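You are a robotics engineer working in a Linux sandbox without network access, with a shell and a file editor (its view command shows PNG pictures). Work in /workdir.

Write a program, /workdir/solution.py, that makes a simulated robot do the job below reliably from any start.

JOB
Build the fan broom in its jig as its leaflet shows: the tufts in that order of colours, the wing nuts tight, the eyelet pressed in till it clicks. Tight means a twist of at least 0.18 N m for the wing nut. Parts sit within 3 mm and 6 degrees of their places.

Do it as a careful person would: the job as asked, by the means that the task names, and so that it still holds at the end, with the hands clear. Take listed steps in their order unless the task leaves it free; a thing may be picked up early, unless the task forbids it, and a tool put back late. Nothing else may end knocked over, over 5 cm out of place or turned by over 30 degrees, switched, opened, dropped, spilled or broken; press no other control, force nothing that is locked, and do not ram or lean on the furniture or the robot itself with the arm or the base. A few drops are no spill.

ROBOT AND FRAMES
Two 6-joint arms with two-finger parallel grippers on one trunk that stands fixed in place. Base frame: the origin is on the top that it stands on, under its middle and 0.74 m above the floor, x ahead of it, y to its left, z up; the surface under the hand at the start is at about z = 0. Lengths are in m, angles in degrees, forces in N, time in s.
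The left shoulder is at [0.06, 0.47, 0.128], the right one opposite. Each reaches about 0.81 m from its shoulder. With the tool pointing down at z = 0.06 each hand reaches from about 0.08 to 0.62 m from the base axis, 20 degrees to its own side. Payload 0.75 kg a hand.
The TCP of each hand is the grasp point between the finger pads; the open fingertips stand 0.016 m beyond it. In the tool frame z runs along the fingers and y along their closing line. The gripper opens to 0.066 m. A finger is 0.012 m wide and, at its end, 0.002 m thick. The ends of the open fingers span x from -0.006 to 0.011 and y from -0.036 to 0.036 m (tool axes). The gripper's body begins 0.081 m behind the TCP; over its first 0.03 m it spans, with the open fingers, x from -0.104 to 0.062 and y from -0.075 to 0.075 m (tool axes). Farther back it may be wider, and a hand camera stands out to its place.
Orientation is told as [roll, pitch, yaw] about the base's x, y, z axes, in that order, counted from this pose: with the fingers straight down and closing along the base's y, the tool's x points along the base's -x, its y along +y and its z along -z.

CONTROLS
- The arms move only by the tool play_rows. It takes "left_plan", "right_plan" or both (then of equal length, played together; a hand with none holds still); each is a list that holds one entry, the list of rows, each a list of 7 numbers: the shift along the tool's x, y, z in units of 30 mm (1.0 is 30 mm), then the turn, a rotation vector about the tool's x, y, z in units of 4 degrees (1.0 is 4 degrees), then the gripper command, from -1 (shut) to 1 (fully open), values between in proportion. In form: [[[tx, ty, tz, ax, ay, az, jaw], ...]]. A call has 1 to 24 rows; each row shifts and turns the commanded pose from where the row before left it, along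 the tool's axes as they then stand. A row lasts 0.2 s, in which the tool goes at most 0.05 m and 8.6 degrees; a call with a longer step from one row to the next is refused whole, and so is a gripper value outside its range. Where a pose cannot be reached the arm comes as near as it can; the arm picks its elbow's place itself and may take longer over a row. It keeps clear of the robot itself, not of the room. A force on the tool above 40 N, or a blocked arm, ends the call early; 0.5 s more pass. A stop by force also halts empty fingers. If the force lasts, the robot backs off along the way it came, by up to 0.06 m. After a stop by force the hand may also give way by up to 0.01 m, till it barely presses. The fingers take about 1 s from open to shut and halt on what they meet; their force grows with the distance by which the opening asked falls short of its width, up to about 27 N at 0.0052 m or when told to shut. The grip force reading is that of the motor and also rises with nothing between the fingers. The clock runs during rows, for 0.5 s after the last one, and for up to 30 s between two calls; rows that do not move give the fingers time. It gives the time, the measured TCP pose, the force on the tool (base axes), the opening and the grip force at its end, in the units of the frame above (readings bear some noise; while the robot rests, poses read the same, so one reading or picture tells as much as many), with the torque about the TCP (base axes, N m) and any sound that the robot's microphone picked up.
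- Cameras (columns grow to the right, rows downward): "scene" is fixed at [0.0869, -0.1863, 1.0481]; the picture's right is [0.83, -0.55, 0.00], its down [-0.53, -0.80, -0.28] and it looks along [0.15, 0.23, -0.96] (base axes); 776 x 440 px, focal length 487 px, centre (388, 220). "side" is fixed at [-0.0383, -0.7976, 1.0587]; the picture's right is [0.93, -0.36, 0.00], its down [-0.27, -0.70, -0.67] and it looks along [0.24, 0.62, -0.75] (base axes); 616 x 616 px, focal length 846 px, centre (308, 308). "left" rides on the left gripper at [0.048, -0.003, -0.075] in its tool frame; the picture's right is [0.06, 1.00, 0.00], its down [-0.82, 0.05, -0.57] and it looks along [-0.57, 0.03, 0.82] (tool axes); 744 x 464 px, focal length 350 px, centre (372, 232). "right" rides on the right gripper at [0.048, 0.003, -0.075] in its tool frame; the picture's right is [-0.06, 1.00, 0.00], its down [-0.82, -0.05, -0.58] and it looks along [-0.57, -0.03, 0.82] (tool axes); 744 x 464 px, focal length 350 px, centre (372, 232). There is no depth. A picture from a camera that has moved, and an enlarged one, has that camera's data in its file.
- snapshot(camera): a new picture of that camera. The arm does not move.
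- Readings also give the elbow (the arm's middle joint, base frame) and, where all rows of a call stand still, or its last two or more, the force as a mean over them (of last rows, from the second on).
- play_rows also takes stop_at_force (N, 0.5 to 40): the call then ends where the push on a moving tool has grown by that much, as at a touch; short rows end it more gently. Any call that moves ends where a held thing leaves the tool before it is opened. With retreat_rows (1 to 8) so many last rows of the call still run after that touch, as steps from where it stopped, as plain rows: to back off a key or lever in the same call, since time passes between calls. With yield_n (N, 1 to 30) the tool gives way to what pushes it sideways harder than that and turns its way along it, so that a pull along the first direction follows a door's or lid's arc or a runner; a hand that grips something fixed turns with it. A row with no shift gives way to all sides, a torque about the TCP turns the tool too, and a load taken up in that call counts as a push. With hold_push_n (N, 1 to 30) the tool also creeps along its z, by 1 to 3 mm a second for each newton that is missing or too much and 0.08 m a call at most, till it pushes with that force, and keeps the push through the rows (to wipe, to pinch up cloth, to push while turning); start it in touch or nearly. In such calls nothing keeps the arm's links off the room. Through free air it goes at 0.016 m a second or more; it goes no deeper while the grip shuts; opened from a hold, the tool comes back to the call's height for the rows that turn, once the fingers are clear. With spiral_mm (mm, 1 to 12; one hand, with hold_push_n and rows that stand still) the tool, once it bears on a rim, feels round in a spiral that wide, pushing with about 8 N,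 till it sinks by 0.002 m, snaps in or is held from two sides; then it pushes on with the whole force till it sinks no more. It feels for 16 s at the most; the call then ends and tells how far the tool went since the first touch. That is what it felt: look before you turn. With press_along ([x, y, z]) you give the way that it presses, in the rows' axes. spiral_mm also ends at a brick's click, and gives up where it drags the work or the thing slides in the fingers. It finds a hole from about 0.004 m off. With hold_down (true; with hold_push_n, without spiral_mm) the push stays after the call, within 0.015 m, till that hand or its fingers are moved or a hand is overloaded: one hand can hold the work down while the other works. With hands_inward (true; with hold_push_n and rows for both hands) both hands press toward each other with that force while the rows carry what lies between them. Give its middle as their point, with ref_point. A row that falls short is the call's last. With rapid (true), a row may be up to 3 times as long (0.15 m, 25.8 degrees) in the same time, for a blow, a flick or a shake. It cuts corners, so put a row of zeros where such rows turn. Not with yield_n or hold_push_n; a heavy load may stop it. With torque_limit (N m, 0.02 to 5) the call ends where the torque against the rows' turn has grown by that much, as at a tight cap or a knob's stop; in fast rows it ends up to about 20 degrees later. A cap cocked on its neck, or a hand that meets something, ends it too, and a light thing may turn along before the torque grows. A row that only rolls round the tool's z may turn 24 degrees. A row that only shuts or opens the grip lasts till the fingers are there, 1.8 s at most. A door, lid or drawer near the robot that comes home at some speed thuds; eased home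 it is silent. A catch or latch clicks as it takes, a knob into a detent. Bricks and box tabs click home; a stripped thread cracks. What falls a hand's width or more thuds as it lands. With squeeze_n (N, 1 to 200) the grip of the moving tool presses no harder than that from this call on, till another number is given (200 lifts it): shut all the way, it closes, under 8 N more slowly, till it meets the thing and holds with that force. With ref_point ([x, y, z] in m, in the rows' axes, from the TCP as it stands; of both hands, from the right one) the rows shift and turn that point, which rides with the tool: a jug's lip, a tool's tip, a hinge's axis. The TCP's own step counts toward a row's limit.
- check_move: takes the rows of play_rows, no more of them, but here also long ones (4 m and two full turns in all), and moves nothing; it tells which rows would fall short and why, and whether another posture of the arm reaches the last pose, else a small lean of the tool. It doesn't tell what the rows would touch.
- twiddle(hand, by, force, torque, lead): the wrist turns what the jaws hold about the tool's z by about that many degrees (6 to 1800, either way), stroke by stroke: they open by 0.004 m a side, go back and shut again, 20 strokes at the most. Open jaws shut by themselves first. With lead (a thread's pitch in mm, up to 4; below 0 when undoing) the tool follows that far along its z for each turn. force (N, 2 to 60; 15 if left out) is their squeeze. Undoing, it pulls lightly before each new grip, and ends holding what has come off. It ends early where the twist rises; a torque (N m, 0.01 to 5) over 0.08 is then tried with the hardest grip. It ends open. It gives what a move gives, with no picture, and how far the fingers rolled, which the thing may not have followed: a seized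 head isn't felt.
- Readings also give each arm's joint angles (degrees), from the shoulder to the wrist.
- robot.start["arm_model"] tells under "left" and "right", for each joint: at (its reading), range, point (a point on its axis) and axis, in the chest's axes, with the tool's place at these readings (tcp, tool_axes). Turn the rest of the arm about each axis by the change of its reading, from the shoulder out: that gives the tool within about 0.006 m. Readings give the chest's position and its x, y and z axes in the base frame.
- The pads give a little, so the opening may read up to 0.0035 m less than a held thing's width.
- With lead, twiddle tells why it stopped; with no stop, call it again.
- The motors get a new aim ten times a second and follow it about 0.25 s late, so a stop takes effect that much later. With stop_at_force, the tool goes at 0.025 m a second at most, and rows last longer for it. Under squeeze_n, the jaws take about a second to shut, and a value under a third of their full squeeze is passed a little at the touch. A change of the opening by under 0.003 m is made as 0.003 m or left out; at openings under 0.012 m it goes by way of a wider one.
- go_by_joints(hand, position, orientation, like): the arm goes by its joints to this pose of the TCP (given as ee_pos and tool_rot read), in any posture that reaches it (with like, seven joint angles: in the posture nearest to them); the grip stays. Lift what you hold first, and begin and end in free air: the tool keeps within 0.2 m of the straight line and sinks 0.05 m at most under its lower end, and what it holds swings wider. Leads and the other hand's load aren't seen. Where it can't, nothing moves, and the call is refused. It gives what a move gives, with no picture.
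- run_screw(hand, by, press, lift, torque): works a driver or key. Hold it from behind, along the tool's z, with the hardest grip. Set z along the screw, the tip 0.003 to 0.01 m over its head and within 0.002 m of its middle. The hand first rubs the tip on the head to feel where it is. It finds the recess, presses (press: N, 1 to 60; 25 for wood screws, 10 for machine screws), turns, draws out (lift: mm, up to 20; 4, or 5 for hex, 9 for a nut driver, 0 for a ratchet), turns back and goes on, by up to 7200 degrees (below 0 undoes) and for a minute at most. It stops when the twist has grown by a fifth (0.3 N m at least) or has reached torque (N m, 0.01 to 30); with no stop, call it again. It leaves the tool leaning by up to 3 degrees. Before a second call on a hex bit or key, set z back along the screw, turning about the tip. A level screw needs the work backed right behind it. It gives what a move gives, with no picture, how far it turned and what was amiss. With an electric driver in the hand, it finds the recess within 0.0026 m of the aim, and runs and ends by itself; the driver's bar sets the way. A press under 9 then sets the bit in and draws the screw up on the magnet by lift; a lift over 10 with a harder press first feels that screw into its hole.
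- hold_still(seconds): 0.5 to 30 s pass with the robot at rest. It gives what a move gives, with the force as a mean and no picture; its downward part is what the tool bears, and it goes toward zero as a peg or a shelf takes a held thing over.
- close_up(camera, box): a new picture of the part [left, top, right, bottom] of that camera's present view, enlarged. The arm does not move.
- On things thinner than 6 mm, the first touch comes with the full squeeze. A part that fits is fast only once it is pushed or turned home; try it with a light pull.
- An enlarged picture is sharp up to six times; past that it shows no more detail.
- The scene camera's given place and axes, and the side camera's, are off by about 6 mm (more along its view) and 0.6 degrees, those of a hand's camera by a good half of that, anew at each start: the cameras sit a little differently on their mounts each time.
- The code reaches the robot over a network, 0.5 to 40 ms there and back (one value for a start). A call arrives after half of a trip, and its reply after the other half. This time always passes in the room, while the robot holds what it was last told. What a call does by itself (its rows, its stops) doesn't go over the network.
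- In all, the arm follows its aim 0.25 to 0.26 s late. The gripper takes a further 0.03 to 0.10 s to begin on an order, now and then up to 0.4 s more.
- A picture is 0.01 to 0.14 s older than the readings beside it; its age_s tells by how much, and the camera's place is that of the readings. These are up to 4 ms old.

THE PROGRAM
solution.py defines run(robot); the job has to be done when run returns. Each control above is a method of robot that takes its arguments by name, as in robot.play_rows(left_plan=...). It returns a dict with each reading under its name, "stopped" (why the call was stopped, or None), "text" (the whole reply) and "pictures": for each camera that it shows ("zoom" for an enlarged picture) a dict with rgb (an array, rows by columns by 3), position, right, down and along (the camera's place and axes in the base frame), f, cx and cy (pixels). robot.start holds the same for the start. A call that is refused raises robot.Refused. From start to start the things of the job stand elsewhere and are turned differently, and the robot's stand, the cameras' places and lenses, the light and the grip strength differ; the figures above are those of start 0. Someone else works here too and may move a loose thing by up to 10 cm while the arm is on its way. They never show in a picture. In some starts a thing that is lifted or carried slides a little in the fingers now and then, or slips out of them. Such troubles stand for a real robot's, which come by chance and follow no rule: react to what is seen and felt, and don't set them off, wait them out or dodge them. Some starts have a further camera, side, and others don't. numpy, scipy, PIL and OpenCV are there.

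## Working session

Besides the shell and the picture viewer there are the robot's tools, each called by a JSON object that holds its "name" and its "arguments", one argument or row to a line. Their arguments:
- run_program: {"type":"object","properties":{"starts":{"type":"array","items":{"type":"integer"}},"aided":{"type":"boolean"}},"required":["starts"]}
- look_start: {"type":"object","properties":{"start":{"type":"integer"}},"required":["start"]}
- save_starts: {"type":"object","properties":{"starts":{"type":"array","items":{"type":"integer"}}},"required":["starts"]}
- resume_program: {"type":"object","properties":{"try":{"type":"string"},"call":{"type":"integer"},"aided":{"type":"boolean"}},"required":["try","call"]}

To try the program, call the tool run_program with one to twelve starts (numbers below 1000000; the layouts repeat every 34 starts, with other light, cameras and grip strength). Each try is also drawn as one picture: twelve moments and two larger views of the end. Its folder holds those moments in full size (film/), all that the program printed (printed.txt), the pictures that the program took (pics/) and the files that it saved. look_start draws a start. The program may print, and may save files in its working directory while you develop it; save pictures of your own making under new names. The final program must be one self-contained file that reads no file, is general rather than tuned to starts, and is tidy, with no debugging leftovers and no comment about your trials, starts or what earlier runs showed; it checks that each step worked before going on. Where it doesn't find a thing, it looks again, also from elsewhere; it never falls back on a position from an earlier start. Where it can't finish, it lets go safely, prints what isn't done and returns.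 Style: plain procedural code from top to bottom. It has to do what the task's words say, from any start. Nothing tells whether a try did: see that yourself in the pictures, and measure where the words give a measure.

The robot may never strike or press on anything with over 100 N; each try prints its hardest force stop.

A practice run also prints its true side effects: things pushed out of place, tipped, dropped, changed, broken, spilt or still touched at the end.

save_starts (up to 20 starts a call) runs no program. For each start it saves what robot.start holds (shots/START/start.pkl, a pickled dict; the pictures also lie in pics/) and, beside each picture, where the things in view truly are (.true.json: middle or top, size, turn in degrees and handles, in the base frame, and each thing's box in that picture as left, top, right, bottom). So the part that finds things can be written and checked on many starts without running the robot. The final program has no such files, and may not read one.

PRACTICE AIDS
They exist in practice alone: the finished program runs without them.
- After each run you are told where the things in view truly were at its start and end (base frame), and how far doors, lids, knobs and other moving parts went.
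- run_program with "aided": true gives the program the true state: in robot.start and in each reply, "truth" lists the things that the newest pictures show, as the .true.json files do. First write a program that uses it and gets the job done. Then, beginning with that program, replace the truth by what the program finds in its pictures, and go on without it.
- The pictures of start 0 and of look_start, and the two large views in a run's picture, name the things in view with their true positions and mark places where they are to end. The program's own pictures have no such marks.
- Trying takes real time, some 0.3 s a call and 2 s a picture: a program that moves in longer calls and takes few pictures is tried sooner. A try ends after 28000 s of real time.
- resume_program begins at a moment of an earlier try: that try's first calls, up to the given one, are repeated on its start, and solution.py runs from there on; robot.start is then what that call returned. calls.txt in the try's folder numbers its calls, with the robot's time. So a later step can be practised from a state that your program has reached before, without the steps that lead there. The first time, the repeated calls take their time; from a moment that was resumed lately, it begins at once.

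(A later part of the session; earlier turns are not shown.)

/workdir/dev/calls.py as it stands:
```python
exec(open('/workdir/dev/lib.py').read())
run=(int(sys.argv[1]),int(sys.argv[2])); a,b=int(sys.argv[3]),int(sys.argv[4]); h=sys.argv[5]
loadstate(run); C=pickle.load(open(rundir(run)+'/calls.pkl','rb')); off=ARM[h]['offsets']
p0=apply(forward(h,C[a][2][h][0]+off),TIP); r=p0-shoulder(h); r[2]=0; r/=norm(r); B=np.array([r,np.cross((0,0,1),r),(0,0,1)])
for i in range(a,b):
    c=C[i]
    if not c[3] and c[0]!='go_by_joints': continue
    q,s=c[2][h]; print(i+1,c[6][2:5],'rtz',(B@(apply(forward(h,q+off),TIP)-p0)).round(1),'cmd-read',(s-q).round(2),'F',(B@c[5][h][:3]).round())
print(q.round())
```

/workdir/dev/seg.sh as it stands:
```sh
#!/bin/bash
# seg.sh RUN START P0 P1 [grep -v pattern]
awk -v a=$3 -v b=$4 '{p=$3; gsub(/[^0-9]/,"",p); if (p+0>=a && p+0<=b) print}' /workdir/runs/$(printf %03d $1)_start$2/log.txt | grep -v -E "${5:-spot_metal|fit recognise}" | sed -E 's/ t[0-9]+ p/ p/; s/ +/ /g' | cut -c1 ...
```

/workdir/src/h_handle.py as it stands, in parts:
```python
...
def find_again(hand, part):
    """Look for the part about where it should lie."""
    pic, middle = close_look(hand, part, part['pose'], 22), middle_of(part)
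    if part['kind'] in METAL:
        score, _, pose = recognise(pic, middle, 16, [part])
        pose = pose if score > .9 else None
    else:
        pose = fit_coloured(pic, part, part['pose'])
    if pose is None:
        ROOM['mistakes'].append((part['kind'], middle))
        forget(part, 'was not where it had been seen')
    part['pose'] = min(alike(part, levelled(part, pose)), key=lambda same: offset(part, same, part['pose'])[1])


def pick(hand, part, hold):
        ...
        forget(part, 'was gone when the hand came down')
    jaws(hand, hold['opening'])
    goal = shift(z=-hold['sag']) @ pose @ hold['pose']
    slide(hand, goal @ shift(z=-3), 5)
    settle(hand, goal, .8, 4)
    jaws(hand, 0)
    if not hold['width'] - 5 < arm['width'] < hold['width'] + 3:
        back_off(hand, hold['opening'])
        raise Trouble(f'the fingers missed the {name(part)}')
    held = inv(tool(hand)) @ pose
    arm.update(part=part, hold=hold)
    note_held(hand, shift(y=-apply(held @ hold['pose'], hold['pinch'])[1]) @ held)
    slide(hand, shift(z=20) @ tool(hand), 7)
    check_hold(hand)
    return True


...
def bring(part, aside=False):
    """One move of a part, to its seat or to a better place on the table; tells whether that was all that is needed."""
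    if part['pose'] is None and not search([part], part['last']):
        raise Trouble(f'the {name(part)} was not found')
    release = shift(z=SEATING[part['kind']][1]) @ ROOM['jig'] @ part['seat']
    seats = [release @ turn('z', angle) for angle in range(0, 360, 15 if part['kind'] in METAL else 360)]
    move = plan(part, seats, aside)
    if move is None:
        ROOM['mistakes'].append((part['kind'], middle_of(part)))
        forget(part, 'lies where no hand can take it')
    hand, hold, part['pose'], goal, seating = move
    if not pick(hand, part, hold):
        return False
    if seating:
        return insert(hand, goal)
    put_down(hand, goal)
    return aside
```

{"name": "run_program", "arguments": {
  "starts": [1,2,6,8,10,11,14,19,21,26,29,32],
  "aided": true
}}

```text
start 1: the program ran to its end; ended at 490 s after 273 calls; force stops 0; side effects: none; picture: runs/040_start1/film.png
truly, at the start (base frame, m): green bound tuft middle [0.145, -0.019, 0.007], turned 112.0 degrees; red bound tuft middle [0.442, 0.343, 0.007], turned -90.0 degrees; yellow bound tuft middle [0.048, 0.223, 0.007], turned 96.0 degrees; blue bound tuft middle [0.389, 0.374, 0.007], turned -90.0 degrees; yellow bound tuft middle [0.557, 0.451, 0.007], turned -139.0 degrees; red bound tuft middle [0.152, 0.232, 0.007], turned 120.0 degrees; green bound tuft middle [0.25, 0.317, 0.007], turned -90.0 degrees; clamp bar middle [0.331, -0.403, 0.005], turned -138.0 degrees; washer middle [0.46, -0.105, 0.013], turned -90.0 degrees; washer middle [0.46, -0.16, 0.013], turned -90.0 degrees; washer middle [0.461, -0.199, 0.013], turned -88.0 degrees; wing nut middle [0.17, -0.174, 0.007], turned -84.0 degrees; wing nut middle [0.345, -0.171, 0.007], turned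 -161.0 degrees; wing nut middle [0.034, -0.109, 0.007], turned -168.0 degrees; hanging eyelet middle [0.558, -0.198, 0.011], turned -141.0 degrees; broom stock middle [0.335, -0.025, 0.033], turned -90.0 degrees
truly, at the end (base frame, m): 
Not done: blue tuft, yellow tuft, yellow tuft, red tuft, red tuft, green tuft, green tuft, clamp, washer, washer, washer, nut, nut, nut, eyelet; exp.

start 2: the program ran to its end; ended at 507 s after 270 calls; force stops 1, the hardest at 51 N; side effects: none; picture: runs/040_start2/film.png
truly, at the start (base frame, m): green bound tuft middle [0.165, -0.012, 0.007], turned 71.0 degrees; red bound tuft middle [0.493, 0.324, 0.007], turned -90.0 degrees; yellow bound tuft middle [0.097, 0.236, 0.007], turned 90.0 degrees; blue bound tuft middle [0.433, 0.265, 0.007], turned -90.0 degrees; yellow bound tuft middle [0.625, 0.323, 0.007], turned 162.0 degrees; red bound tuft middle [0.246, 0.441, 0.007], turned -149.0 degrees; green bound tuft middle [0.302, 0.213, 0.007], turned -22.0 degrees; clamp bar middle [0.273, -0.304, 0.005], turned -78.0 degrees; washer middle [0.51, -0.155, 0.013], turned -90.0 degrees; washer middle [0.51, -0.21, 0.013], turned -90.0 degrees; washer middle [0.51, -0.265, 0.013], turned -90.0 degrees; wing nut middle [0.125, -0.24, 0.007], turned 68.0 degrees; wing nut middle [0.547, -0.071, 0.007], turned 90.0 degrees; wing nut middle [0.127, -0.144, 0.007], turned -175.0 degrees; hanging eyelet middle [0.435, -0.304, 0.011], turned 136.0 degrees; broom stock middle [0.385, -0.075, 0.033], turned -90.0 degrees
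truly, at the end (base frame, m): green bound tuft middle [0.165, -0.012, 0.007], turned 71.0 degrees; red bound tuft middle [0.493, 0.324, 0.007], turned -90.0 degrees; yellow bound tuft middle [0.097, 0.236, 0.007], turned 90.0 degrees; blue bound tuft middle [0.433, 0.265, 0.007], turned -90.0 degrees; yellow bound tuft middle [0.625, 0.323, 0.007], turned 162.0 degrees; red bound tuft middle [0.246, 0.441, 0.007], turned -149.0 degrees; green bound tuft middle [0.302, 0.213, 0.007], turned -22.0 degrees; clamp bar middle [0.273, -0.304, 0.005], turned -78.0 degrees; washer middle [0.331, -0.484, 0.001], turned 65.0 degrees; washer middle [0.51, -0.21, 0.013], turned -90.0 degrees; washer middle [0.51, -0.265, 0.013], turned -90.0 degrees; wing nut middle [0.511, -0.384, 0.01], turned 119.0 degrees; wing nut middle [0.47, -0.484, 0.01], turned -119.0 degrees; wing nut middle [0.226, -0.104, 0.01], turned 80.0 degrees; hanging eyelet middle [0.435, -0.304, 0.011], turned 136.0 degrees; top flange middle [0.375, -0.69, 0.009], turned -90.0 degrees
Not done: blue tuft, yellow tuft, yellow tuft, red tuft, red tuft, green tuft, green tuft, clamp, washer, washer, washer, nut, nut, nut, eyelet; exp.

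start 6: the program ran to its end; ended at 483 s after 274 calls; force stops 0; side effects: none; picture: runs/040_start6/film.png
truly, at the start (base frame, m): green bound tuft middle [0.357, 0.245, 0.007], turned -70.0 degrees; red bound tuft middle [0.504, 0.261, 0.007], turned 98.0 degrees; yellow bound tuft middle [0.191, 0.349, 0.007], turned -107.0 degrees; blue bound tuft middle [0.439, 0.324, 0.007], turned -90.0 degrees; yellow bound tuft middle [0.637, 0.382, 0.007], turned -44.0 degrees; red bound tuft middle [0.139, -0.059, 0.007], turned 135.0 degrees; green bound tuft middle [0.094, 0.118, 0.007], turned -12.0 degrees; clamp bar middle [0.361, -0.425, 0.005], turned -141.0 degrees; washer middle [0.51, -0.155, 0.013], turned -90.0 degrees; washer middle [0.51, -0.21, 0.013], turned -90.0 degrees; washer middle [0.51, -0.265, 0.013], turned -90.0 degrees; wing nut middle [0.275, -0.278, 0.007], turned -54.0 degrees; wing nut middle [0.248, 0.125, 0.007], turned 140.0 degrees; wing nut middle [0.15, -0.321, 0.007], turned 160.0 degrees; hanging eyelet middle [0.354, -0.24, 0.011], turned -128.0 degrees; broom stock middle [0.385, -0.075, 0.033], turned -90.0 degrees
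truly, at the end (base frame, m): green bound tuft middle [0.357, 0.245, 0.007], turned -70.0 degrees; red bound tuft middle [0.504, 0.261, 0.007], turned 98.0 degrees; yellow bound tuft middle [0.191, 0.349, 0.007], turned -107.0 degrees; blue bound tuft middle [0.439, 0.324, 0.007], turned -90.0 degrees; yellow bound tuft middle [0.637, 0.382, 0.007], turned -44.0 degrees; red bound tuft middle [0.139, -0.059, 0.007], turned 135.0 degrees; green bound tuft middle [0.094, 0.118, 0.007], turned -12.0 degrees; clamp bar middle [0.361, -0.425, 0.005], turned -141.0 degrees; washer middle [0.195, -0.262, 0.001], turned -75.0 degrees; washer middle [0.51, -0.21, 0.013], turned -90.0 degrees; washer middle [0.302, -0.265, 0.001], turned -155.0 degrees; wing nut middle [0.456, -0.365, 0.01], turned -175.0 degrees; wing nut middle [0.092, -0.184, 0.01], turned 1.0 degrees; wing nut middle [0.537, -0.425, 0.01], turned 160.0 degrees; hanging eyelet middle [0.354, -0.24, 0.011], turned -128.0 degrees; top flange middle [0.375, -0.69, 0.009], turned -90.0 degrees
Not done: blue tuft, yellow tuft, yellow tuft, red tuft, red tuft, green tuft, green tuft, clamp, washer, washer, washer, nut, nut, nut, eyelet; exp.

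start 8: the program ran to its end; ended at 487 s after 270 calls; force stops 1, the hardest at 50 N; side effects: none; picture: runs/040_start8/film.png
truly, at the start (base frame, m): green bound tuft middle [0.135, 0.081, 0.007], turned 62.0 degrees; red bound tuft middle [0.443, 0.274, 0.007], turned -90.0 degrees; yellow bound tuft middle [0.15, 0.321, 0.007], turned 90.0 degrees; blue bound tuft middle [0.361, 0.325, 0.007], turned -74.0 degrees; yellow bound tuft middle [0.566, 0.254, 0.007], turned -94.0 degrees; red bound tuft middle [0.413, 0.14, 0.007], turned -5.0 degrees; green bound tuft middle [0.259, 0.251, 0.007], turned -106.0 degrees; clamp bar middle [0.288, -0.45, 0.005], turned -50.0 degrees; washer middle [0.46, -0.205, 0.013], turned -90.0 degrees; washer middle [0.46, -0.26, 0.013], turned -90.0 degrees; washer middle [0.463, -0.309, 0.013], turned -89.0 degrees; wing nut middle [0.061, -0.111, 0.007], turned 177.0 degrees; wing nut middle [0.189, -0.095, 0.007], turned -177.0 degrees; wing nut middle [0.194, -0.227, 0.007], turned -87.0 degrees; hanging eyelet middle [0.139, -0.126, 0.011], turned 72.0 degrees; broom stock middle [0.335, -0.125, 0.033], turned -90.0 degrees
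truly, at the end (base frame, m): green bound tuft middle [0.135, 0.081, 0.007], turned 62.0 degrees; red bound tuft middle [0.443, 0.274, 0.007], turned -90.0 degrees; yellow bound tuft middle [0.15, 0.321, 0.007], turned 90.0 degrees; blue bound tuft middle [0.361, 0.325, 0.007], turned -74.0 degrees; yellow bound tuft middle [0.566, 0.254, 0.007], turned -94.0 degrees; red bound tuft middle [0.413, 0.14, 0.007], turned -5.0 degrees; green bound tuft middle [0.259, 0.251, 0.007], turned -106.0 degrees; clamp bar middle [0.288, -0.45, 0.005], turned -50.0 degrees; washer middle [0.46, -0.205, 0.013], turned -90.0 degrees; washer middle [0.46, -0.26, 0.013], turned -90.0 degrees; washer middle [0.406, -0.574, 0.001], turned -53.0 degrees; wing nut middle [0.038, -0.125, 0.007], turned -146.0 degrees; wing nut middle [0.139, -0.228, 0.01], turned 118.0 degrees; wing nut middle [0.544, -0.532, 0.01], turned 79.0 degrees; hanging eyelet middle [0.139, -0.126, 0.011], turned 72.0 degrees; top flange middle [0.325, -0.74, 0.009], turned -90.0 degrees
Not done: blue tuft, yellow tuft, yellow tuft, red tuft, red tuft, green tuft, green tuft, clamp, washer, washer, washer, nut, nut, nut, eyelet; exp.

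start 10: the program ran to its end; ended at 447 s after 210 calls; force stops 0; side effects: none; picture: runs/040_start10/film.png
truly, at the start (base frame, m): green bound tuft middle [0.307, 0.355, 0.007], turned -106.0 degrees; red bound tuft middle [0.509, 0.325, 0.007], turned -94.0 degrees; yellow bound tuft middle [0.136, -0.041, 0.007], turned 58.0 degrees; blue bound tuft middle [0.437, 0.296, 0.007], turned -89.0 degrees; yellow bound tuft middle [0.606, 0.321, 0.007], turned -118.0 degrees; red bound tuft middle [0.209, 0.395, 0.007], turned -98.0 degrees; green bound tuft middle [0.186, 0.18, 0.007], turned -39.0 degrees; clamp bar middle [0.248, -0.391, 0.005], turned 89.0 degrees; washer middle [0.512, -0.168, 0.013], turned -86.0 degrees; washer middle [0.513, -0.225, 0.013], turned -89.0 degrees; washer middle [0.512, -0.264, 0.013], turned -86.0 degrees; wing nut middle [0.245, -0.055, 0.007], turned -178.0 degrees; wing nut middle [0.459, -0.393, 0.007], turned -166.0 degrees; wing nut middle [0.573, -0.288, 0.007], turned 16.0 degrees; hanging eyelet middle [0.23, -0.206, 0.011], turned 79.0 degrees; broom stock middle [0.385, -0.075, 0.033], turned -90.0 degrees
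truly, at the end (base frame, m): green bound tuft middle [0.307, 0.355, 0.007], turned -106.0 degrees; red bound tuft middle [0.509, 0.325, 0.007], turned -94.0 degrees; yellow bound tuft middle [0.136, -0.041, 0.007], turned 58.0 degrees; blue bound tuft middle [0.437, 0.296, 0.007], turned -89.0 degrees; yellow bound tuft middle [0.606, 0.321, 0.007], turned -118.0 degrees; red bound tuft middle [0.209, 0.395, 0.007], turned -98.0 degrees; green bound tuft middle [0.186, 0.18, 0.007], turned -39.0 degrees; clamp bar middle [0.248, -0.391, 0.005], turned 89.0 degrees; washer middle [0.512, -0.168, 0.013], turned -86.0 degrees; washer middle [0.097, -0.241, 0.001], turned -99.0 degrees; washer middle [0.512, -0.264, 0.013], turned -86.0 degrees; wing nut middle [0.537, -0.505, 0.01], turned 0.0 degrees; wing nut middle [0.422, -0.447, 0.01], turned 160.0 degrees; wing nut middle [0.6, -0.406, 0.01], turned 121.0 degrees; hanging eyelet middle [0.23, -0.206, 0.011], turned 79.0 degrees; top flange middle [0.375, -0.69, 0.009], turned -90.0 degrees
Not done: blue tuft, yellow tuft, yellow tuft, red tuft, red tuft, green tuft, green tuft, clamp, washer, washer, washer, nut, nut, nut, eyelet; exp.

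start 11: the program ran to its end; ended at 585 s after 228 calls; force stops 0; side effects: none; picture: runs/040_start11/film.png
truly, at the start (base frame, m): green bound tuft middle [0.284, 0.243, 0.007], turned -90.0 degrees; red bound tuft middle [0.392, 0.189, 0.007], turned 132.0 degrees; yellow bound tuft middle [0.171, 0.286, 0.007], turned -92.0 degrees; blue bound tuft middle [0.057, 0.175, 0.007], turned 54.0 degrees; yellow bound tuft middle [0.578, 0.338, 0.007], turned 6.0 degrees; red bound tuft middle [0.226, 0.267, 0.007], turned -89.0 degrees; green bound tuft middle [0.187, -0.144, 0.007], turned 93.0 degrees; clamp bar middle [0.271, -0.377, 0.005], turned 177.0 degrees; washer middle [0.46, -0.205, 0.013], turned -90.0 degrees; washer middle [0.463, -0.249, 0.013], turned -93.0 degrees; washer middle [0.462, -0.3, 0.013], turned -94.0 degrees; wing nut middle [0.209, 0.089, 0.007], turned 138.0 degrees; wing nut middle [0.366, -0.279, 0.007], turned 173.0 degrees; wing nut middle [0.12, -0.267, 0.007], turned -101.0 degrees; hanging eyelet middle [0.401, -0.428, 0.011], turned -120.0 degrees; broom stock middle [0.335, -0.125, 0.033], turned -90.0 degrees
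truly, at the end (base frame, m): green bound tuft middle [0.284, 0.243, 0.007], turned -90.0 degrees; red bound tuft middle [0.392, 0.189, 0.007], turned 132.0 degrees; yellow bound tuft middle [0.171, 0.286, 0.007], turned -92.0 degrees; blue bound tuft middle [0.057, 0.175, 0.007], turned 54.0 degrees; yellow bound tuft middle [0.578, 0.338, 0.007], turned 6.0 degrees; red bound tuft middle [0.226, 0.267, 0.007], turned -89.0 degrees; green bound tuft middle [0.187, -0.144, 0.007], turned 93.0 degrees; clamp bar middle [0.271, -0.377, 0.005], turned 177.0 degrees; washer middle [0.46, -0.205, 0.013], turned -90.0 degrees; washer middle [0.352, -0.594, 0.001], turned 67.0 degrees; washer middle [0.462, -0.3, 0.013], turned -94.0 degrees; wing nut middle [0.229, 0.153, 0.007], turned 146.0 degrees; wing nut middle [0.049, -0.233, 0.01], turned 140.0 degrees; wing nut middle [0.531, -0.513, 0.01], turned 120.0 degrees; hanging eyelet middle [0.401, -0.428, 0.011], turned -120.0 degrees; top flange middle [0.325, -0.74, 0.009], turned -90.0 degrees
Not done: blue tuft, yellow tuft, yellow tuft, red tuft, red tuft, green tuft, green tuft, clamp, washer, washer, washer, nut, nut, nut, eyelet; exp.

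start 14: the program ran to its end; ended at 371 s after 164 calls; force stops 0; side effects: none; picture: runs/040_start14/film.png
truly, at the start (base frame, m): green bound tuft middle [0.281, 0.324, 0.007], turned -90.0 degrees; red bound tuft middle [0.418, 0.304, 0.007], turned -76.0 degrees; yellow bound tuft middle [0.023, 0.142, 0.007], turned -61.0 degrees; blue bound tuft middle [0.62, 0.399, 0.007], turned -84.0 degrees; yellow bound tuft middle [0.376, 0.171, 0.007], turned -178.0 degrees; red bound tuft middle [0.148, 0.318, 0.007], turned -100.0 degrees; green bound tuft middle [0.34, 0.305, 0.007], turned -89.0 degrees; clamp bar middle [0.067, -0.153, 0.005], turned -63.0 degrees; washer middle [0.46, -0.155, 0.013], turned -90.0 degrees; washer middle [0.462, -0.194, 0.013], turned -87.0 degrees; washer middle [0.461, -0.249, 0.013], turned -84.0 degrees; wing nut middle [0.341, -0.227, 0.007], turned 136.0 degrees; wing nut middle [0.15, 0.029, 0.007], turned -130.0 degrees; wing nut middle [0.293, -0.466, 0.007], turned 92.0 degrees; hanging eyelet middle [0.534, -0.295, 0.011], turned -178.0 degrees; top flange middle [0.325, -0.69, 0.009], turned -90.0 degrees
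truly, at the end (base frame, m): green bound tuft middle [0.281, 0.324, 0.007], turned -90.0 degrees; red bound tuft middle [0.418, 0.304, 0.007], turned -76.0 degrees; yellow bound tuft middle [0.023, 0.142, 0.007], turned -61.0 degrees; blue bound tuft middle [0.62, 0.399, 0.007], turned -84.0 degrees; yellow bound tuft middle [0.376, 0.171, 0.007], turned -178.0 degrees; red bound tuft middle [0.148, 0.318, 0.007], turned -100.0 degrees; green bound tuft middle [0.34, 0.305, 0.007], turned -89.0 degrees; clamp bar middle [0.067, -0.153, 0.005], turned -63.0 degrees; washer middle [0.46, -0.155, 0.013], turned -90.0 degrees; washer middle [0.397, -0.524, 0.001], turned 97.0 degrees; washer middle [0.461, -0.249, 0.013], turned -84.0 degrees; wing nut middle [0.341, -0.227, 0.007], turned 136.0 degrees; wing nut middle [0.213, -0.164, 0.01], turned 40.0 degrees; wing nut middle [0.2, -0.473, 0.007], turned 106.0 degrees; hanging eyelet middle [0.534, -0.295, 0.011], turned -178.0 degrees; top flange middle [0.325, -0.69, 0.009], turned -90.0 degrees
Not done: blue tuft, yellow tuft, yellow tuft, red tuft, red tuft, green tuft, green tuft, clamp, washer, washer, washer, nut, nut, nut, eyelet; exp.

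start 19: the program ran to its end; ended at 429 s after 230 calls; force stops 0; side effects: none; picture: runs/040_start19/film.png
truly, at the start (base frame, m): green bound tuft middle [0.259, 0.401, 0.007], turned -94.0 degrees; red bound tuft middle [0.481, 0.352, 0.007], turned -67.0 degrees; yellow bound tuft middle [0.004, 0.236, 0.007], turned 62.0 degrees; blue bound tuft middle [0.389, 0.374, 0.007], turned -90.0 degrees; yellow bound tuft middle [0.623, 0.323, 0.007], turned -123.0 degrees; red bound tuft middle [0.218, 0.227, 0.007], turned 21.0 degrees; green bound tuft middle [0.323, 0.414, 0.007], turned -90.0 degrees; clamp bar middle [0.123, -0.289, 0.005], turned 14.0 degrees; washer middle [0.46, -0.105, 0.013], turned -90.0 degrees; washer middle [0.46, -0.16, 0.013], turned -90.0 degrees; washer middle [0.46, -0.215, 0.013], turned -90.0 degrees; wing nut middle [0.175, 0.05, 0.007], turned 89.0 degrees; wing nut middle [0.181, -0.096, 0.007], turned -60.0 degrees; wing nut middle [0.223, -0.223, 0.007], turned 110.0 degrees; hanging eyelet middle [0.303, -0.19, 0.011], turned 6.0 degrees; top flange middle [0.325, -0.64, 0.009], turned -90.0 degrees
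truly, at the end (base frame, m): green bound tuft middle [0.259, 0.401, 0.007], turned -94.0 degrees; red bound tuft middle [0.481, 0.352, 0.007], turned -67.0 degrees; yellow bound tuft middle [0.004, 0.236, 0.007], turned 62.0 degrees; blue bound tuft middle [0.389, 0.374, 0.007], turned -90.0 degrees; yellow bound tuft middle [0.623, 0.323, 0.007], turned -123.0 degrees; red bound tuft middle [0.218, 0.227, 0.007], turned 21.0 degrees; green bound tuft middle [0.323, 0.414, 0.007], turned -90.0 degrees; clamp bar middle [0.123, -0.289, 0.005], turned 14.0 degrees; washer middle [0.46, -0.105, 0.013], turned -90.0 degrees; washer middle [0.553, 0.521, 0.001], turned 24.0 degrees; washer middle [0.46, -0.215, 0.013], turned -90.0 degrees; wing nut middle [0.067, 0.167, 0.01], turned -159.0 degrees; wing nut middle [0.147, -0.053, 0.01], turned -159.0 degrees; wing nut middle [0.106, 0.126, 0.01], turned -160.0 degrees; hanging eyelet middle [0.303, -0.19, 0.011], turned 6.0 degrees; top flange middle [0.325, -0.64, 0.009], turned -90.0 degrees
Not done: blue tuft, yellow tuft, yellow tuft, red tuft, red tuft, green tuft, green tuft, clamp, washer, washer, washer, nut, nut, nut, eyelet; exp.

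start 21: the program ran to its end; ended at 764 s after 392 calls; force stops 0; side effects: none; picture: runs/040_start21/film.png
truly, at the start (base frame, m): green bound tuft middle [0.387, 0.137, 0.007], turned 178.0 degrees; red bound tuft middle [0.474, 0.281, 0.007], turned -90.0 degrees; yellow bound tuft middle [0.17, 0.279, 0.007], turned -69.0 degrees; blue bound tuft middle [0.153, 0.017, 0.007], turned -75.0 degrees; yellow bound tuft middle [0.562, 0.259, 0.007], turned -85.0 degrees; red bound tuft middle [0.296, 0.259, 0.007], turned -87.0 degrees; green bound tuft middle [0.382, 0.298, 0.007], turned -86.0 degrees; clamp bar middle [0.302, -0.417, 0.005], turned 128.0 degrees; washer middle [0.51, -0.205, 0.013], turned -90.0 degrees; washer middle [0.51, -0.26, 0.013], turned -90.0 degrees; washer middle [0.51, -0.315, 0.013], turned -90.0 degrees; wing nut middle [0.468, -0.325, 0.007], turned 72.0 degrees; wing nut middle [0.544, -0.109, 0.007], turned 10.0 degrees; wing nut middle [0.229, -0.268, 0.007], turned -35.0 degrees; hanging eyelet middle [0.241, -0.117, 0.011], turned 97.0 degrees; broom stock middle [0.385, -0.125, 0.033], turned -90.0 degrees
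truly, at the end (base frame, m): green bound tuft middle [0.387, 0.137, 0.007], turned 178.0 degrees; red bound tuft middle [0.474, 0.281, 0.007], turned -90.0 degrees; yellow bound tuft middle [0.17, 0.279, 0.007], turned -69.0 degrees; blue bound tuft middle [0.153, 0.017, 0.007], turned -75.0 degrees; yellow bound tuft middle [0.562, 0.259, 0.007], turned -85.0 degrees; red bound tuft middle [0.296, 0.259, 0.007], turned -87.0 degrees; green bound tuft middle [0.382, 0.298, 0.007], turned -86.0 degrees; clamp bar middle [0.302, -0.417, 0.005], turned 128.0 degrees; washer middle [0.51, -0.205, 0.013], turned -90.0 degrees; washer middle [0.51, -0.26, 0.013], turned -90.0 degrees; washer middle [0.51, -0.315, 0.013], turned -90.0 degrees; wing nut middle [0.468, -0.325, 0.007], turned 72.0 degrees; wing nut middle [0.544, -0.109, 0.007], turned 10.0 degrees; wing nut middle [0.229, -0.268, 0.007], turned -35.0 degrees; hanging eyelet middle [0.241, -0.117, 0.011], turned 97.0 degrees; top flange middle [0.375, -0.74, 0.009], turned -90.0 degrees
Not done: blue tuft, yellow tuft, yellow tuft, red tuft, red tuft, green tuft, green tuft, clamp, washer, washer, washer, nut, nut, nut, eyelet; exp.

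start 26: the program ran to its end; ended at 662 s after 336 calls; force stops 0; side effects: none; picture: runs/040_start26/film.png
truly, at the start (base frame, m): green bound tuft middle [0.331, 0.339, 0.007], turned -88.0 degrees; red bound tuft middle [0.493, 0.324, 0.007], turned -90.0 degrees; yellow bound tuft middle [0.241, 0.241, 0.007], turned -90.0 degrees; blue bound tuft middle [0.439, 0.333, 0.007], turned -90.0 degrees; yellow bound tuft middle [0.655, 0.376, 0.007], turned -58.0 degrees; red bound tuft middle [0.055, 0.184, 0.007], turned 132.0 degrees; green bound tuft middle [0.385, 0.324, 0.007], turned -90.0 degrees; clamp bar middle [0.352, -0.369, 0.005], turned 92.0 degrees; washer middle [0.51, -0.155, 0.013], turned -90.0 degrees; washer middle [0.51, -0.21, 0.013], turned -90.0 degrees; washer middle [0.508, -0.262, 0.013], turned -92.0 degrees; wing nut middle [0.176, 0.004, 0.007], turned -103.0 degrees; wing nut middle [0.086, -0.272, 0.007], turned -43.0 degrees; wing nut middle [0.533, -0.033, 0.007], turned 86.0 degrees; hanging eyelet middle [0.566, -0.228, 0.011], turned 135.0 degrees; broom stock middle [0.385, -0.075, 0.033], turned -90.0 degrees
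truly, at the end (base frame, m): green bound tuft middle [0.331, 0.339, 0.007], turned -88.0 degrees; red bound tuft middle [0.493, 0.324, 0.007], turned -90.0 degrees; yellow bound tuft middle [0.241, 0.241, 0.007], turned -90.0 degrees; blue bound tuft middle [0.439, 0.333, 0.007], turned -90.0 degrees; yellow bound tuft middle [0.655, 0.376, 0.007], turned -58.0 degrees; red bound tuft middle [0.055, 0.184, 0.007], turned 132.0 degrees; green bound tuft middle [0.385, 0.324, 0.007], turned -90.0 degrees; clamp bar middle [0.352, -0.369, 0.005], turned 92.0 degrees; washer middle [0.51, -0.155, 0.013], turned -90.0 degrees; washer middle [0.51, -0.21, 0.013], turned -90.0 degrees; washer middle [0.508, -0.262, 0.013], turned -92.0 degrees; wing nut middle [0.069, -0.144, 0.01], turned -39.0 degrees; wing nut middle [0.086, -0.272, 0.007], turned -43.0 degrees; wing nut middle [0.565, -0.507, 0.01], turned 80.0 degrees; hanging eyelet middle [0.566, -0.228, 0.011], turned 135.0 degrees; top flange middle [0.375, -0.69, 0.009], turned -90.0 degrees
Not done: blue tuft, yellow tuft, yellow tuft, red tuft, red tuft, green tuft, green tuft, clamp, washer, washer, washer, nut, nut, nut, eyelet; exp.

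start 29: the program ran to its end; ended at 702 s after 368 calls; force stops 0; side effects: none; picture: runs/040_start29/film.png
truly, at the start (base frame, m): green bound tuft middle [0.331, 0.424, 0.007], turned -90.0 degrees; red bound tuft middle [0.511, 0.531, 0.007], turned -76.0 degrees; yellow bound tuft middle [0.045, 0.22, 0.007], turned 113.0 degrees; blue bound tuft middle [0.502, 0.34, 0.007], turned -80.0 degrees; yellow bound tuft middle [0.614, 0.435, 0.007], turned -80.0 degrees; red bound tuft middle [0.186, 0.356, 0.007], turned -97.0 degrees; green bound tuft middle [0.418, 0.392, 0.007], turned -97.0 degrees; clamp bar middle [0.439, -0.373, 0.005], turned 5.0 degrees; washer middle [0.51, -0.055, 0.013], turned -90.0 degrees; washer middle [0.508, -0.114, 0.013], turned -94.0 degrees; washer middle [0.51, -0.165, 0.013], turned -90.0 degrees; wing nut middle [0.211, 0.207, 0.007], turned -143.0 degrees; wing nut middle [0.285, -0.148, 0.007], turned -4.0 degrees; wing nut middle [0.076, -0.065, 0.007], turned -86.0 degrees; hanging eyelet middle [0.139, -0.052, 0.011], turned 153.0 degrees; broom stock middle [0.385, 0.025, 0.033], turned -90.0 degrees
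truly, at the end (base frame, m): green bound tuft middle [0.331, 0.424, 0.007], turned -90.0 degrees; red bound tuft middle [0.511, 0.531, 0.007], turned -76.0 degrees; yellow bound tuft middle [0.045, 0.22, 0.007], turned 113.0 degrees; blue bound tuft middle [0.502, 0.34, 0.007], turned -80.0 degrees; yellow bound tuft middle [0.614, 0.435, 0.007], turned -80.0 degrees; red bound tuft middle [0.186, 0.356, 0.007], turned -97.0 degrees; green bound tuft middle [0.418, 0.392, 0.007], turned -97.0 degrees; clamp bar middle [0.439, -0.373, 0.005], turned 5.0 degrees; washer middle [0.509, -0.054, 0.013], turned -90.0 degrees; washer middle [0.508, -0.114, 0.013], turned -94.0 degrees; washer middle [0.51, -0.165, 0.013], turned -90.0 degrees; wing nut middle [0.208, 0.012, 0.01], turned 62.0 degrees; wing nut middle [0.285, -0.148, 0.007], turned -4.0 degrees; wing nut middle [0.076, -0.065, 0.007], turned -86.0 degrees; hanging eyelet middle [0.139, -0.052, 0.011], turned 153.0 degrees; top flange middle [0.375, -0.59, 0.009], turned -90.0 degrees
Not done: blue tuft, yellow tuft, yellow tuft, red tuft, red tuft, green tuft, green tuft, clamp, washer, washer, washer, nut, nut, nut, eyelet; exp.

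start 32: the program ran to its end; ended at 726 s after 261 calls; force stops 0; side effects: none; picture: runs/040_start32/film.png
truly, at the start (base frame, m): green bound tuft middle [0.227, 0.383, 0.007], turned -93.0 degrees; red bound tuft middle [0.458, 0.398, 0.007], turned -87.0 degrees; yellow bound tuft middle [0.11, -0.145, 0.007], turned 99.0 degrees; blue bound tuft middle [0.43, 0.193, 0.007], turned -113.0 degrees; yellow bound tuft middle [0.24, 0.125, 0.007], turned 6.0 degrees; red bound tuft middle [0.121, 0.325, 0.007], turned -119.0 degrees; green bound tuft middle [0.301, 0.32, 0.007], turned -99.0 degrees; clamp bar middle [0.38, -0.499, 0.005], turned -40.0 degrees; washer middle [0.46, -0.205, 0.013], turned -90.0 degrees; washer middle [0.46, -0.26, 0.013], turned -90.0 degrees; washer middle [0.46, -0.315, 0.013], turned -90.0 degrees; wing nut middle [0.38, -0.272, 0.007], turned 85.0 degrees; wing nut middle [0.174, 0.051, 0.007], turned 16.0 degrees; wing nut middle [0.154, -0.284, 0.007], turned 165.0 degrees; hanging eyelet middle [0.185, -0.176, 0.011], turned -64.0 degrees; broom stock middle [0.335, -0.125, 0.033], turned -90.0 degrees
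truly, at the end (base frame, m): green bound tuft middle [0.227, 0.383, 0.007], turned -93.0 degrees; red bound tuft middle [0.458, 0.398, 0.007], turned -87.0 degrees; yellow bound tuft middle [0.11, -0.145, 0.007], turned 99.0 degrees; blue bound tuft middle [0.43, 0.193, 0.007], turned -113.0 degrees; yellow bound tuft middle [0.24, 0.125, 0.007], turned 6.0 degrees; red bound tuft middle [0.121, 0.325, 0.007], turned -119.0 degrees; green bound tuft middle [0.301, 0.32, 0.007], turned -99.0 degrees; clamp bar middle [0.38, -0.499, 0.005], turned -40.0 degrees; washer middle [0.567, -0.394, 0.001], turned 128.0 degrees; washer middle [0.46, -0.26, 0.013], turned -90.0 degrees; washer middle [0.46, -0.315, 0.013], turned -90.0 degrees; wing nut middle [0.527, -0.515, 0.01], turned 0.0 degrees; wing nut middle [0.162, 0.069, 0.01], turned 94.0 degrees; wing nut middle [0.154, -0.292, 0.007], turned 163.0 degrees; hanging eyelet middle [0.185, -0.176, 0.011], turned -64.0 degrees; top flange middle [0.325, -0.74, 0.009], turned -90.0 degrees
Not done: blue tuft, yellow tuft, yellow tuft, red tuft, red tuft, green tuft, green tuft, clamp, washer, washer, washer, nut, nut, nut, eyelet; exp.
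```

```bash
cd /workdir; python3 dev/sum.py 40 | sed 's/was not where it had been seen/NOTWHERE/g; s/sits askew in fingers/ASKEW/g; s/fingers missed/MISSED/g; s/lies where no hand can take it/NOHAND/g'
```

```text
== 1 S nr(17)@23? nr(17)@24 nr(29)@29? nr(26)@30{MISSED nut} nr(26)@32? nwr(35)@33{MISSED nut} nwr(36)@35?{no plan ([36, -107, 7], -170, 90) cpu 21.1}{nut NOHAND}S nr(50)@38 nl(16)@43 wr(20)@48 wl(20)@53<thud>{left arm was stopped: stopped in row 23 (l}S wl(21)@59{washer slipped out of fingers}S wl(24)@65~ wl(18)@70 real 1327 s
== 2 S nr(54)@21 nr(18)@26? nr(18)@27 nr(17)@32? nr(17)@33 nl(16)@38? nl(16)@39? nl(16)@40{nut NOTWHERE}S nl(16)@43 wr(21)@48 wr(22)@53 wr(21)@58[ the force on the tool pa]{MISSED washer} wr(24)@60~ wr(57)@65~ real 1307 s
== 6 S nr(18)@31 nwl(20)@36? nwl(20)@37 nr(19)@42? nr(19)@43 wr(21)@48 wr(21)@53{washer NOTWHERE}S{no plan ([192, -259, -5], 0, 0)}{washer NOHAND}S wr(25)@123 wr(57)@128{right arm was stopped: stopped in row 15 (} real 1535 s
== 8 S nr(16)@22? nr(16)@23[ the force on the tool pa]{nut slipped out of fingers}S nr(16)@28{a pose is out of reach} nr(16)@31 nwr(24)@36? nr(23)@37? nr(23)@38{MISSED nut} nr(23)@40{nut NOTWHERE}S nwr(25)@43? nwr(20)@44~ wr(18)@49 wr(20)@54 wr(20)@59 wr(23)@64~ wr(18)@69 real 1311 s
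== 10 S nwr(22)@25? nwr(22)@26~ nr(17)@31 nr(16)@36 wr(22)@41 wr(21)@46~ wr(21)@51 wr(24)@56 wr(57)@61? real 1460 s
== 11 S nwl(20)@29{nut NOTWHERE}S nl(17)@32? nl(17)@33? nl(17)@34? nl(17)@35? nr(16)@36 nwr(20)@41? nwr(20)@42{nut was gone when hand came down}S nr(20)@51 wr(18)@56 wr(20)@61 wr(20)@66 wr(24)@71~{no plan ([352, -594, -4], -44, 0)}{washer NOHAND} real 1690 s
== 14 S nwr(23)@25? nwr(23)@26? nwr(23)@27? nwr(23)@28? nwr(23)@29? nr(16)@30{nut NOTWHERE}S nr(25)@36{MISSED nut} nr(25)@38? nr(16)@39? nr(16)@40? nl(18)@41? nl(18)@42 wr(20)@47 wr(20)@52~ wr(20)@57?{no plan ([397, -528, -4], -121, 1)}{washer NOHAND}S{no plan ([395, -528, -4], -1, 0)}{washer NOHAND} real 1233 s
== 19 S nl(50)@26? nwr(22)@27 nr(16)@32 nr(17)@37 wr(18)@42 wr(20)@47 wl(20)@52~ wl(23)@57 wl(18)@62 real 1145 s
== 21 S nr(20)@29? nr(20)@30? nr(20)@31? nr(20)@32{MISSED nut} nr(20)@34{a pose is out of reach} nwr(20)@35{MISSED nut} nwr(20)@37{MISSED nut} nwr(20)@39{MISSED nut} nwr(20)@41{MISSED nut} nwr(20)@43{MISSED nut} nr(17)@45? nr(17)@46{MISSED nut} nr(17)@48{MISSED nut} nr(17)@50{MISSED nut} nr(17)@52{MISSED nut} wr(19)@54{MISSED washer} wr(21)@56{MISSED washer} wr(20)@58{MISSED washer} wr(24)@60{MISSED washer} wr(19)@62{MISSED washer} real 1720 s
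== 26 S nl(19)@29{no plan ([535, -32, 7], 82, 90)}{nut NOHAND}S nr(59)@36{nut NOTWHERE}S nr(59)@39 nr(17)@44 nwr(19)@49{MISSED nut} nwr(19)@51? nwr(19)@52{MISSED nut} nwr(19)@54{MISSED nut} nwr(19)@56{MISSED nut} wr(21)@58{MISSED washer} wr(23)@60{MISSED washer} wr(22)@62{MISSED washer} wr(24)@64{MISSED washer} wr(58)@66{MISSED washer} real 1662 s
== 29 S nwr(26)@35? nwr(26)@36{MISSED nut} nwr(26)@38{MISSED nut} nwr(26)@40{MISSED nut} nwr(26)@42{MISSED nut} nl(19)@44? nl(19)@45 nwl(56)@50{nut NOTWHERE}S nr(16)@64? nr(16)@65{MISSED nut} nr(16)@67{MISSED nut} nr(16)@69{nut was gone when hand came down} wr(20)@71{MISSED washer} wr(22)@73{MISSED washer} wr(21)@75{MISSED washer} wr(24)@77{MISSED washer} wr(23)@79{MISSED washer} real 1655 s
== 32 S nr(17)@31{MISSED nut} nr(17)@33? nwr(30)@34{MISSED nut} nwr(31)@36? nr(17)@37{nut slipped out of fingers} nwr(26)@39? nwr(24)@40{nut slipped out of fingers}S nwr(29)@81{MISSED nut} nwr(29)@83? nr(17)@84? nwr(21)@85? nwr(21)@86~ wr(18)@91 wr(20)@96 wr(20)@101?{no plan ([573, -394, -4], -74, 1)}{washer NOHAND}S{no plan ([573, -392, -5], 0, 1)}{washer NOHAND} real 1919 s
```

```bash
cd /workdir; dev/seg.sh 40 21 29 36 'spot_metal|scan'; dev/seg.sh 40 21 54 57 'spot_metal|scan'; cd dev; n=$(grep -m1 "p5[56]\] .*fit pick" ../runs/040_start21/log.txt | sed -E 's/\[([0-9]+).*/\1/'); python3 calls.py 40 21 $((n-3)) $((n+10)) right
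```

```text
[48 p29] fit recognise nut 0.37 72 [-0.1 -0.4 0.1 -0.2 -0.1 6.4]
[48 p29] fit recognise nut 0.26 38 [ 0.5 0.9 0.8 -0.1 -0. 1.6]
[48 p29] fit recognise nut 0.36 37 [ 0.1 -0.1 0.1 0.3 0.1 1.1]
[48 p29] fit recognise nut 0.31 34 [ 0.3 -0.4 0. 0.2 0.2 -3.6]
[48 p29] fit recognise nut 0.60 101 [-0.7 0.1 -0.2 0.1 -0.1 1.4]
[48 p29] search True [('tuft', ([164, -34, 7], 15, 0)), ('tuft', ([567, 206, 7], 5, 0)), ('tuft', ([189, 228, 7], 20, 0)), ('tuft', ([297, 206, 7], 5, 0)), ('tuft', ([474
[48 p29] plan ===== nut ([228, -269, 7], -35, 90) right rest [ 530. -476.] w36/50 lean 25,55 cost 20 cpu 6.4
[50 p30] fit recognise nut 0.60 99 [-0.2 0.1 -2.1 0.8 1.2 3.9]
[50 p30] find_again ([227, -270, 7], -36, 90) cpu 3.0
[50 p30] pick False width 66.0 cpu 3.1
[50 p30] plan ===== nut ([227, -270, 7], -36, 90) right rest [ 510. -536.] w36/50 lean 25,55 cost 20 cpu 6.8
[52 p31] fit recognise nut 0.95 126 [-0. -0.2 0.1 -0. -0.1 4.1]
[52 p31] find_again ([228, -270, 7], -36, 90) cpu 2.8
[52 p31] pick False width 66.0 cpu 2.9
[52 p31] plan ===== nut ([228, -270, 7], -36, 90) right rest [ 530. -476.] w36/50 lean 25,55 cost 20 cpu 6.2
[54 p32] fit recognise nut 0.55 87 [-0.1 0. -1. 1.7 1.2 3.2]
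[54 p32] find_again ([228, -270, 7], -37, 90) cpu 3.0
[54 p32] pick False width 66.0 cpu 3.0
[54 p32] plan ===== nut ([228, -270, 7], -37, 90) right rest [ 510. -536.] w36/50 lean 25,55 cost 20 cpu 5.9
[56 p33] fit recognise nut 0.60 93 [-0. 0.3 -1.2 1. 0.9 3.6]
[56 p33] find_again ([228, -269, 7], -36, 90) cpu 2.8
[66 p34] fit pick nut 0.65 157 [ 0.3 -0.3 -0.3 1.1 1.5 0.7]
[76 p34] pick TROUBLE the fingers missed the nut
[76 p34] bring TROUBLE the fingers missed the nut
[76 p34] plan ===== nut ([228, -269, 7], -36, 90) right rest [ 510. -536.] w36/50 lean 24,55 cost 20 cpu 6.6
[78 p35] fit recognise nut 0.55 94 [-0.2 -0.1 -1.3 1.2 0.9 3. ]
[78 p35] find_again ([227, -269, 7], -37, 90) cpu 2.8
[78 p35] pick TROUBLE a pose is out of reach
[78 p35] bring TROUBLE a pose is out of reach
[78 p35] NUT ([227, -269, 7], -37, 90) [([229, -268, 7], -35.0, 90, [0.0, 0.014])]
[78 p35] plan ===== nut ([544, -110, 7], 10, 90) right rest [ 110. -196.] w10/16 lean 40,42 cost 20 cpu 5.6
[81 p36] fit recognise nut 0.91 142 [-0.6 -1.5 1.4 -0.2 -0.3 -1.2]
[81 p36] find_again ([545, -113, 7], 9, 90) cpu 2.9
[269 p54] fit pick nut 0.94 141 [-0.2 -0.1 2.4 0.4 -0.1 -0.3]
[279 p54] pick TROUBLE the fingers missed the nut
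[279 p54] bring TROUBLE the fingers missed the nut
[279 p54] NUT ([467, -326, 7], 72, 90) [([468, -325, 7], 72.0, 90, [0.0, 0.014])]
[279 p54] plan ===== washer ([510, -206, 13], -1, 0) right rest [ 570. -516.] w22/34 lean 0,0 cost 19 cpu 4.2
[281 p55] fit recognise washer 0.56 60 [ 0.4 0.4 -0.5 -1.1 -0. -0.5]
[281 p55] find_again ([511, -205, 13], 0, 0)
[291 p56] fit pick washer 0.85 126 [-0.7 -1.8 2.7 0.7 -0.4 0.4]
[301 p56] pick TROUBLE the fingers missed the washer
[301 p56] bring TROUBLE the fingers missed the washer
[301 p56] plan ===== washer ([511, -205, 13], 0, 0) right rest [ 510. -536.] w22/34 lean 15,15 cost 21 cpu 3.2
[303 p57] fit recognise washer 0.74 71 [ 0.2 -0.1 -0.2 0.1 -0.1 -0.1]
[303 p57] find_again ([510, -207, 13], 30, 0)
289 ['settle', 'go', 'pick'] rtz [0. 0. 0.] cmd-read [ 1.72 11.7  -4.19  0.33 -5.43  0.52] F [-7. -1. -0.]
290 ['settle', 'go', 'pick'] rtz [ 0.2  0.  -0.1] cmd-read [ 1.7  11.74 -4.27  0.43 -5.3   0.48] F [0. 0. 2.]
292 ['pick', 'bring', 'build'] rtz [ 0.2 -0.  -0.2] cmd-read [ 1.71 11.71 -4.25  0.43 -5.3   0.48] F [ 0. -1.  2.]
293 ['slide', 'pick', 'bring'] rtz [-1.4 -3.4 -7.9] cmd-read [ 1.83 11.99 -4.11  0.27 -5.47  0.53] F [1. 1. 4.]
294 ['settle', 'pick', 'bring'] rtz [ -1.   -3.3 -10.3] cmd-read [ 1.82 12.04 -4.1   0.38 -5.53  0.78] F [1. 1. 4.]
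295 ['settle', 'pick', 'bring'] rtz [ -1.5  -2.8 -12.8] cmd-read [ 1.77 12.16 -4.54  0.47 -5.3   0.78] F [-2. -1.  1.]
296 ['settle', 'pick', 'bring'] rtz [ -0.8  -2.7 -13.2] cmd-read [ 1.81 12.32 -4.65  0.38 -5.17  0.86] F [-0. -0.  4.]
297 ['settle', 'pick', 'bring'] rtz [ -0.5  -2.5 -14.6] cmd-read [ 1.83 12.41 -4.83  0.39 -5.04  0.91] F [ 1. -1.  4.]
298 ['pick', 'bring', 'build'] rtz [ -0.5  -2.5 -16.5] cmd-read [ 1.84 12.16 -4.77  0.38 -5.07  0.93] F [-6. -0.  0.]
299 ['back_off', 'pick', 'bring'] rtz [ -1.   -2.5 -16.6] cmd-read [ 1.82 12.15 -4.77  0.42 -5.2   0.91] F [ 1. -1.  2.]
300 ['back_off', 'pick', 'bring'] rtz [-34.9 -17.2 115.3] cmd-read [ 1.78  6.69  2.59 -0.   -8.75  1.01] F [ 3.  0. -4.]
301 ['back_off', 'pick', 'bring'] rtz [-35.4 -17.3 116.4] cmd-read [ 1.84  6.81  2.62 -0.1  -8.85  1.06] F [ 2.  1. -5.]
[ 28.  17.  64.  -2.  92. -62.]
```

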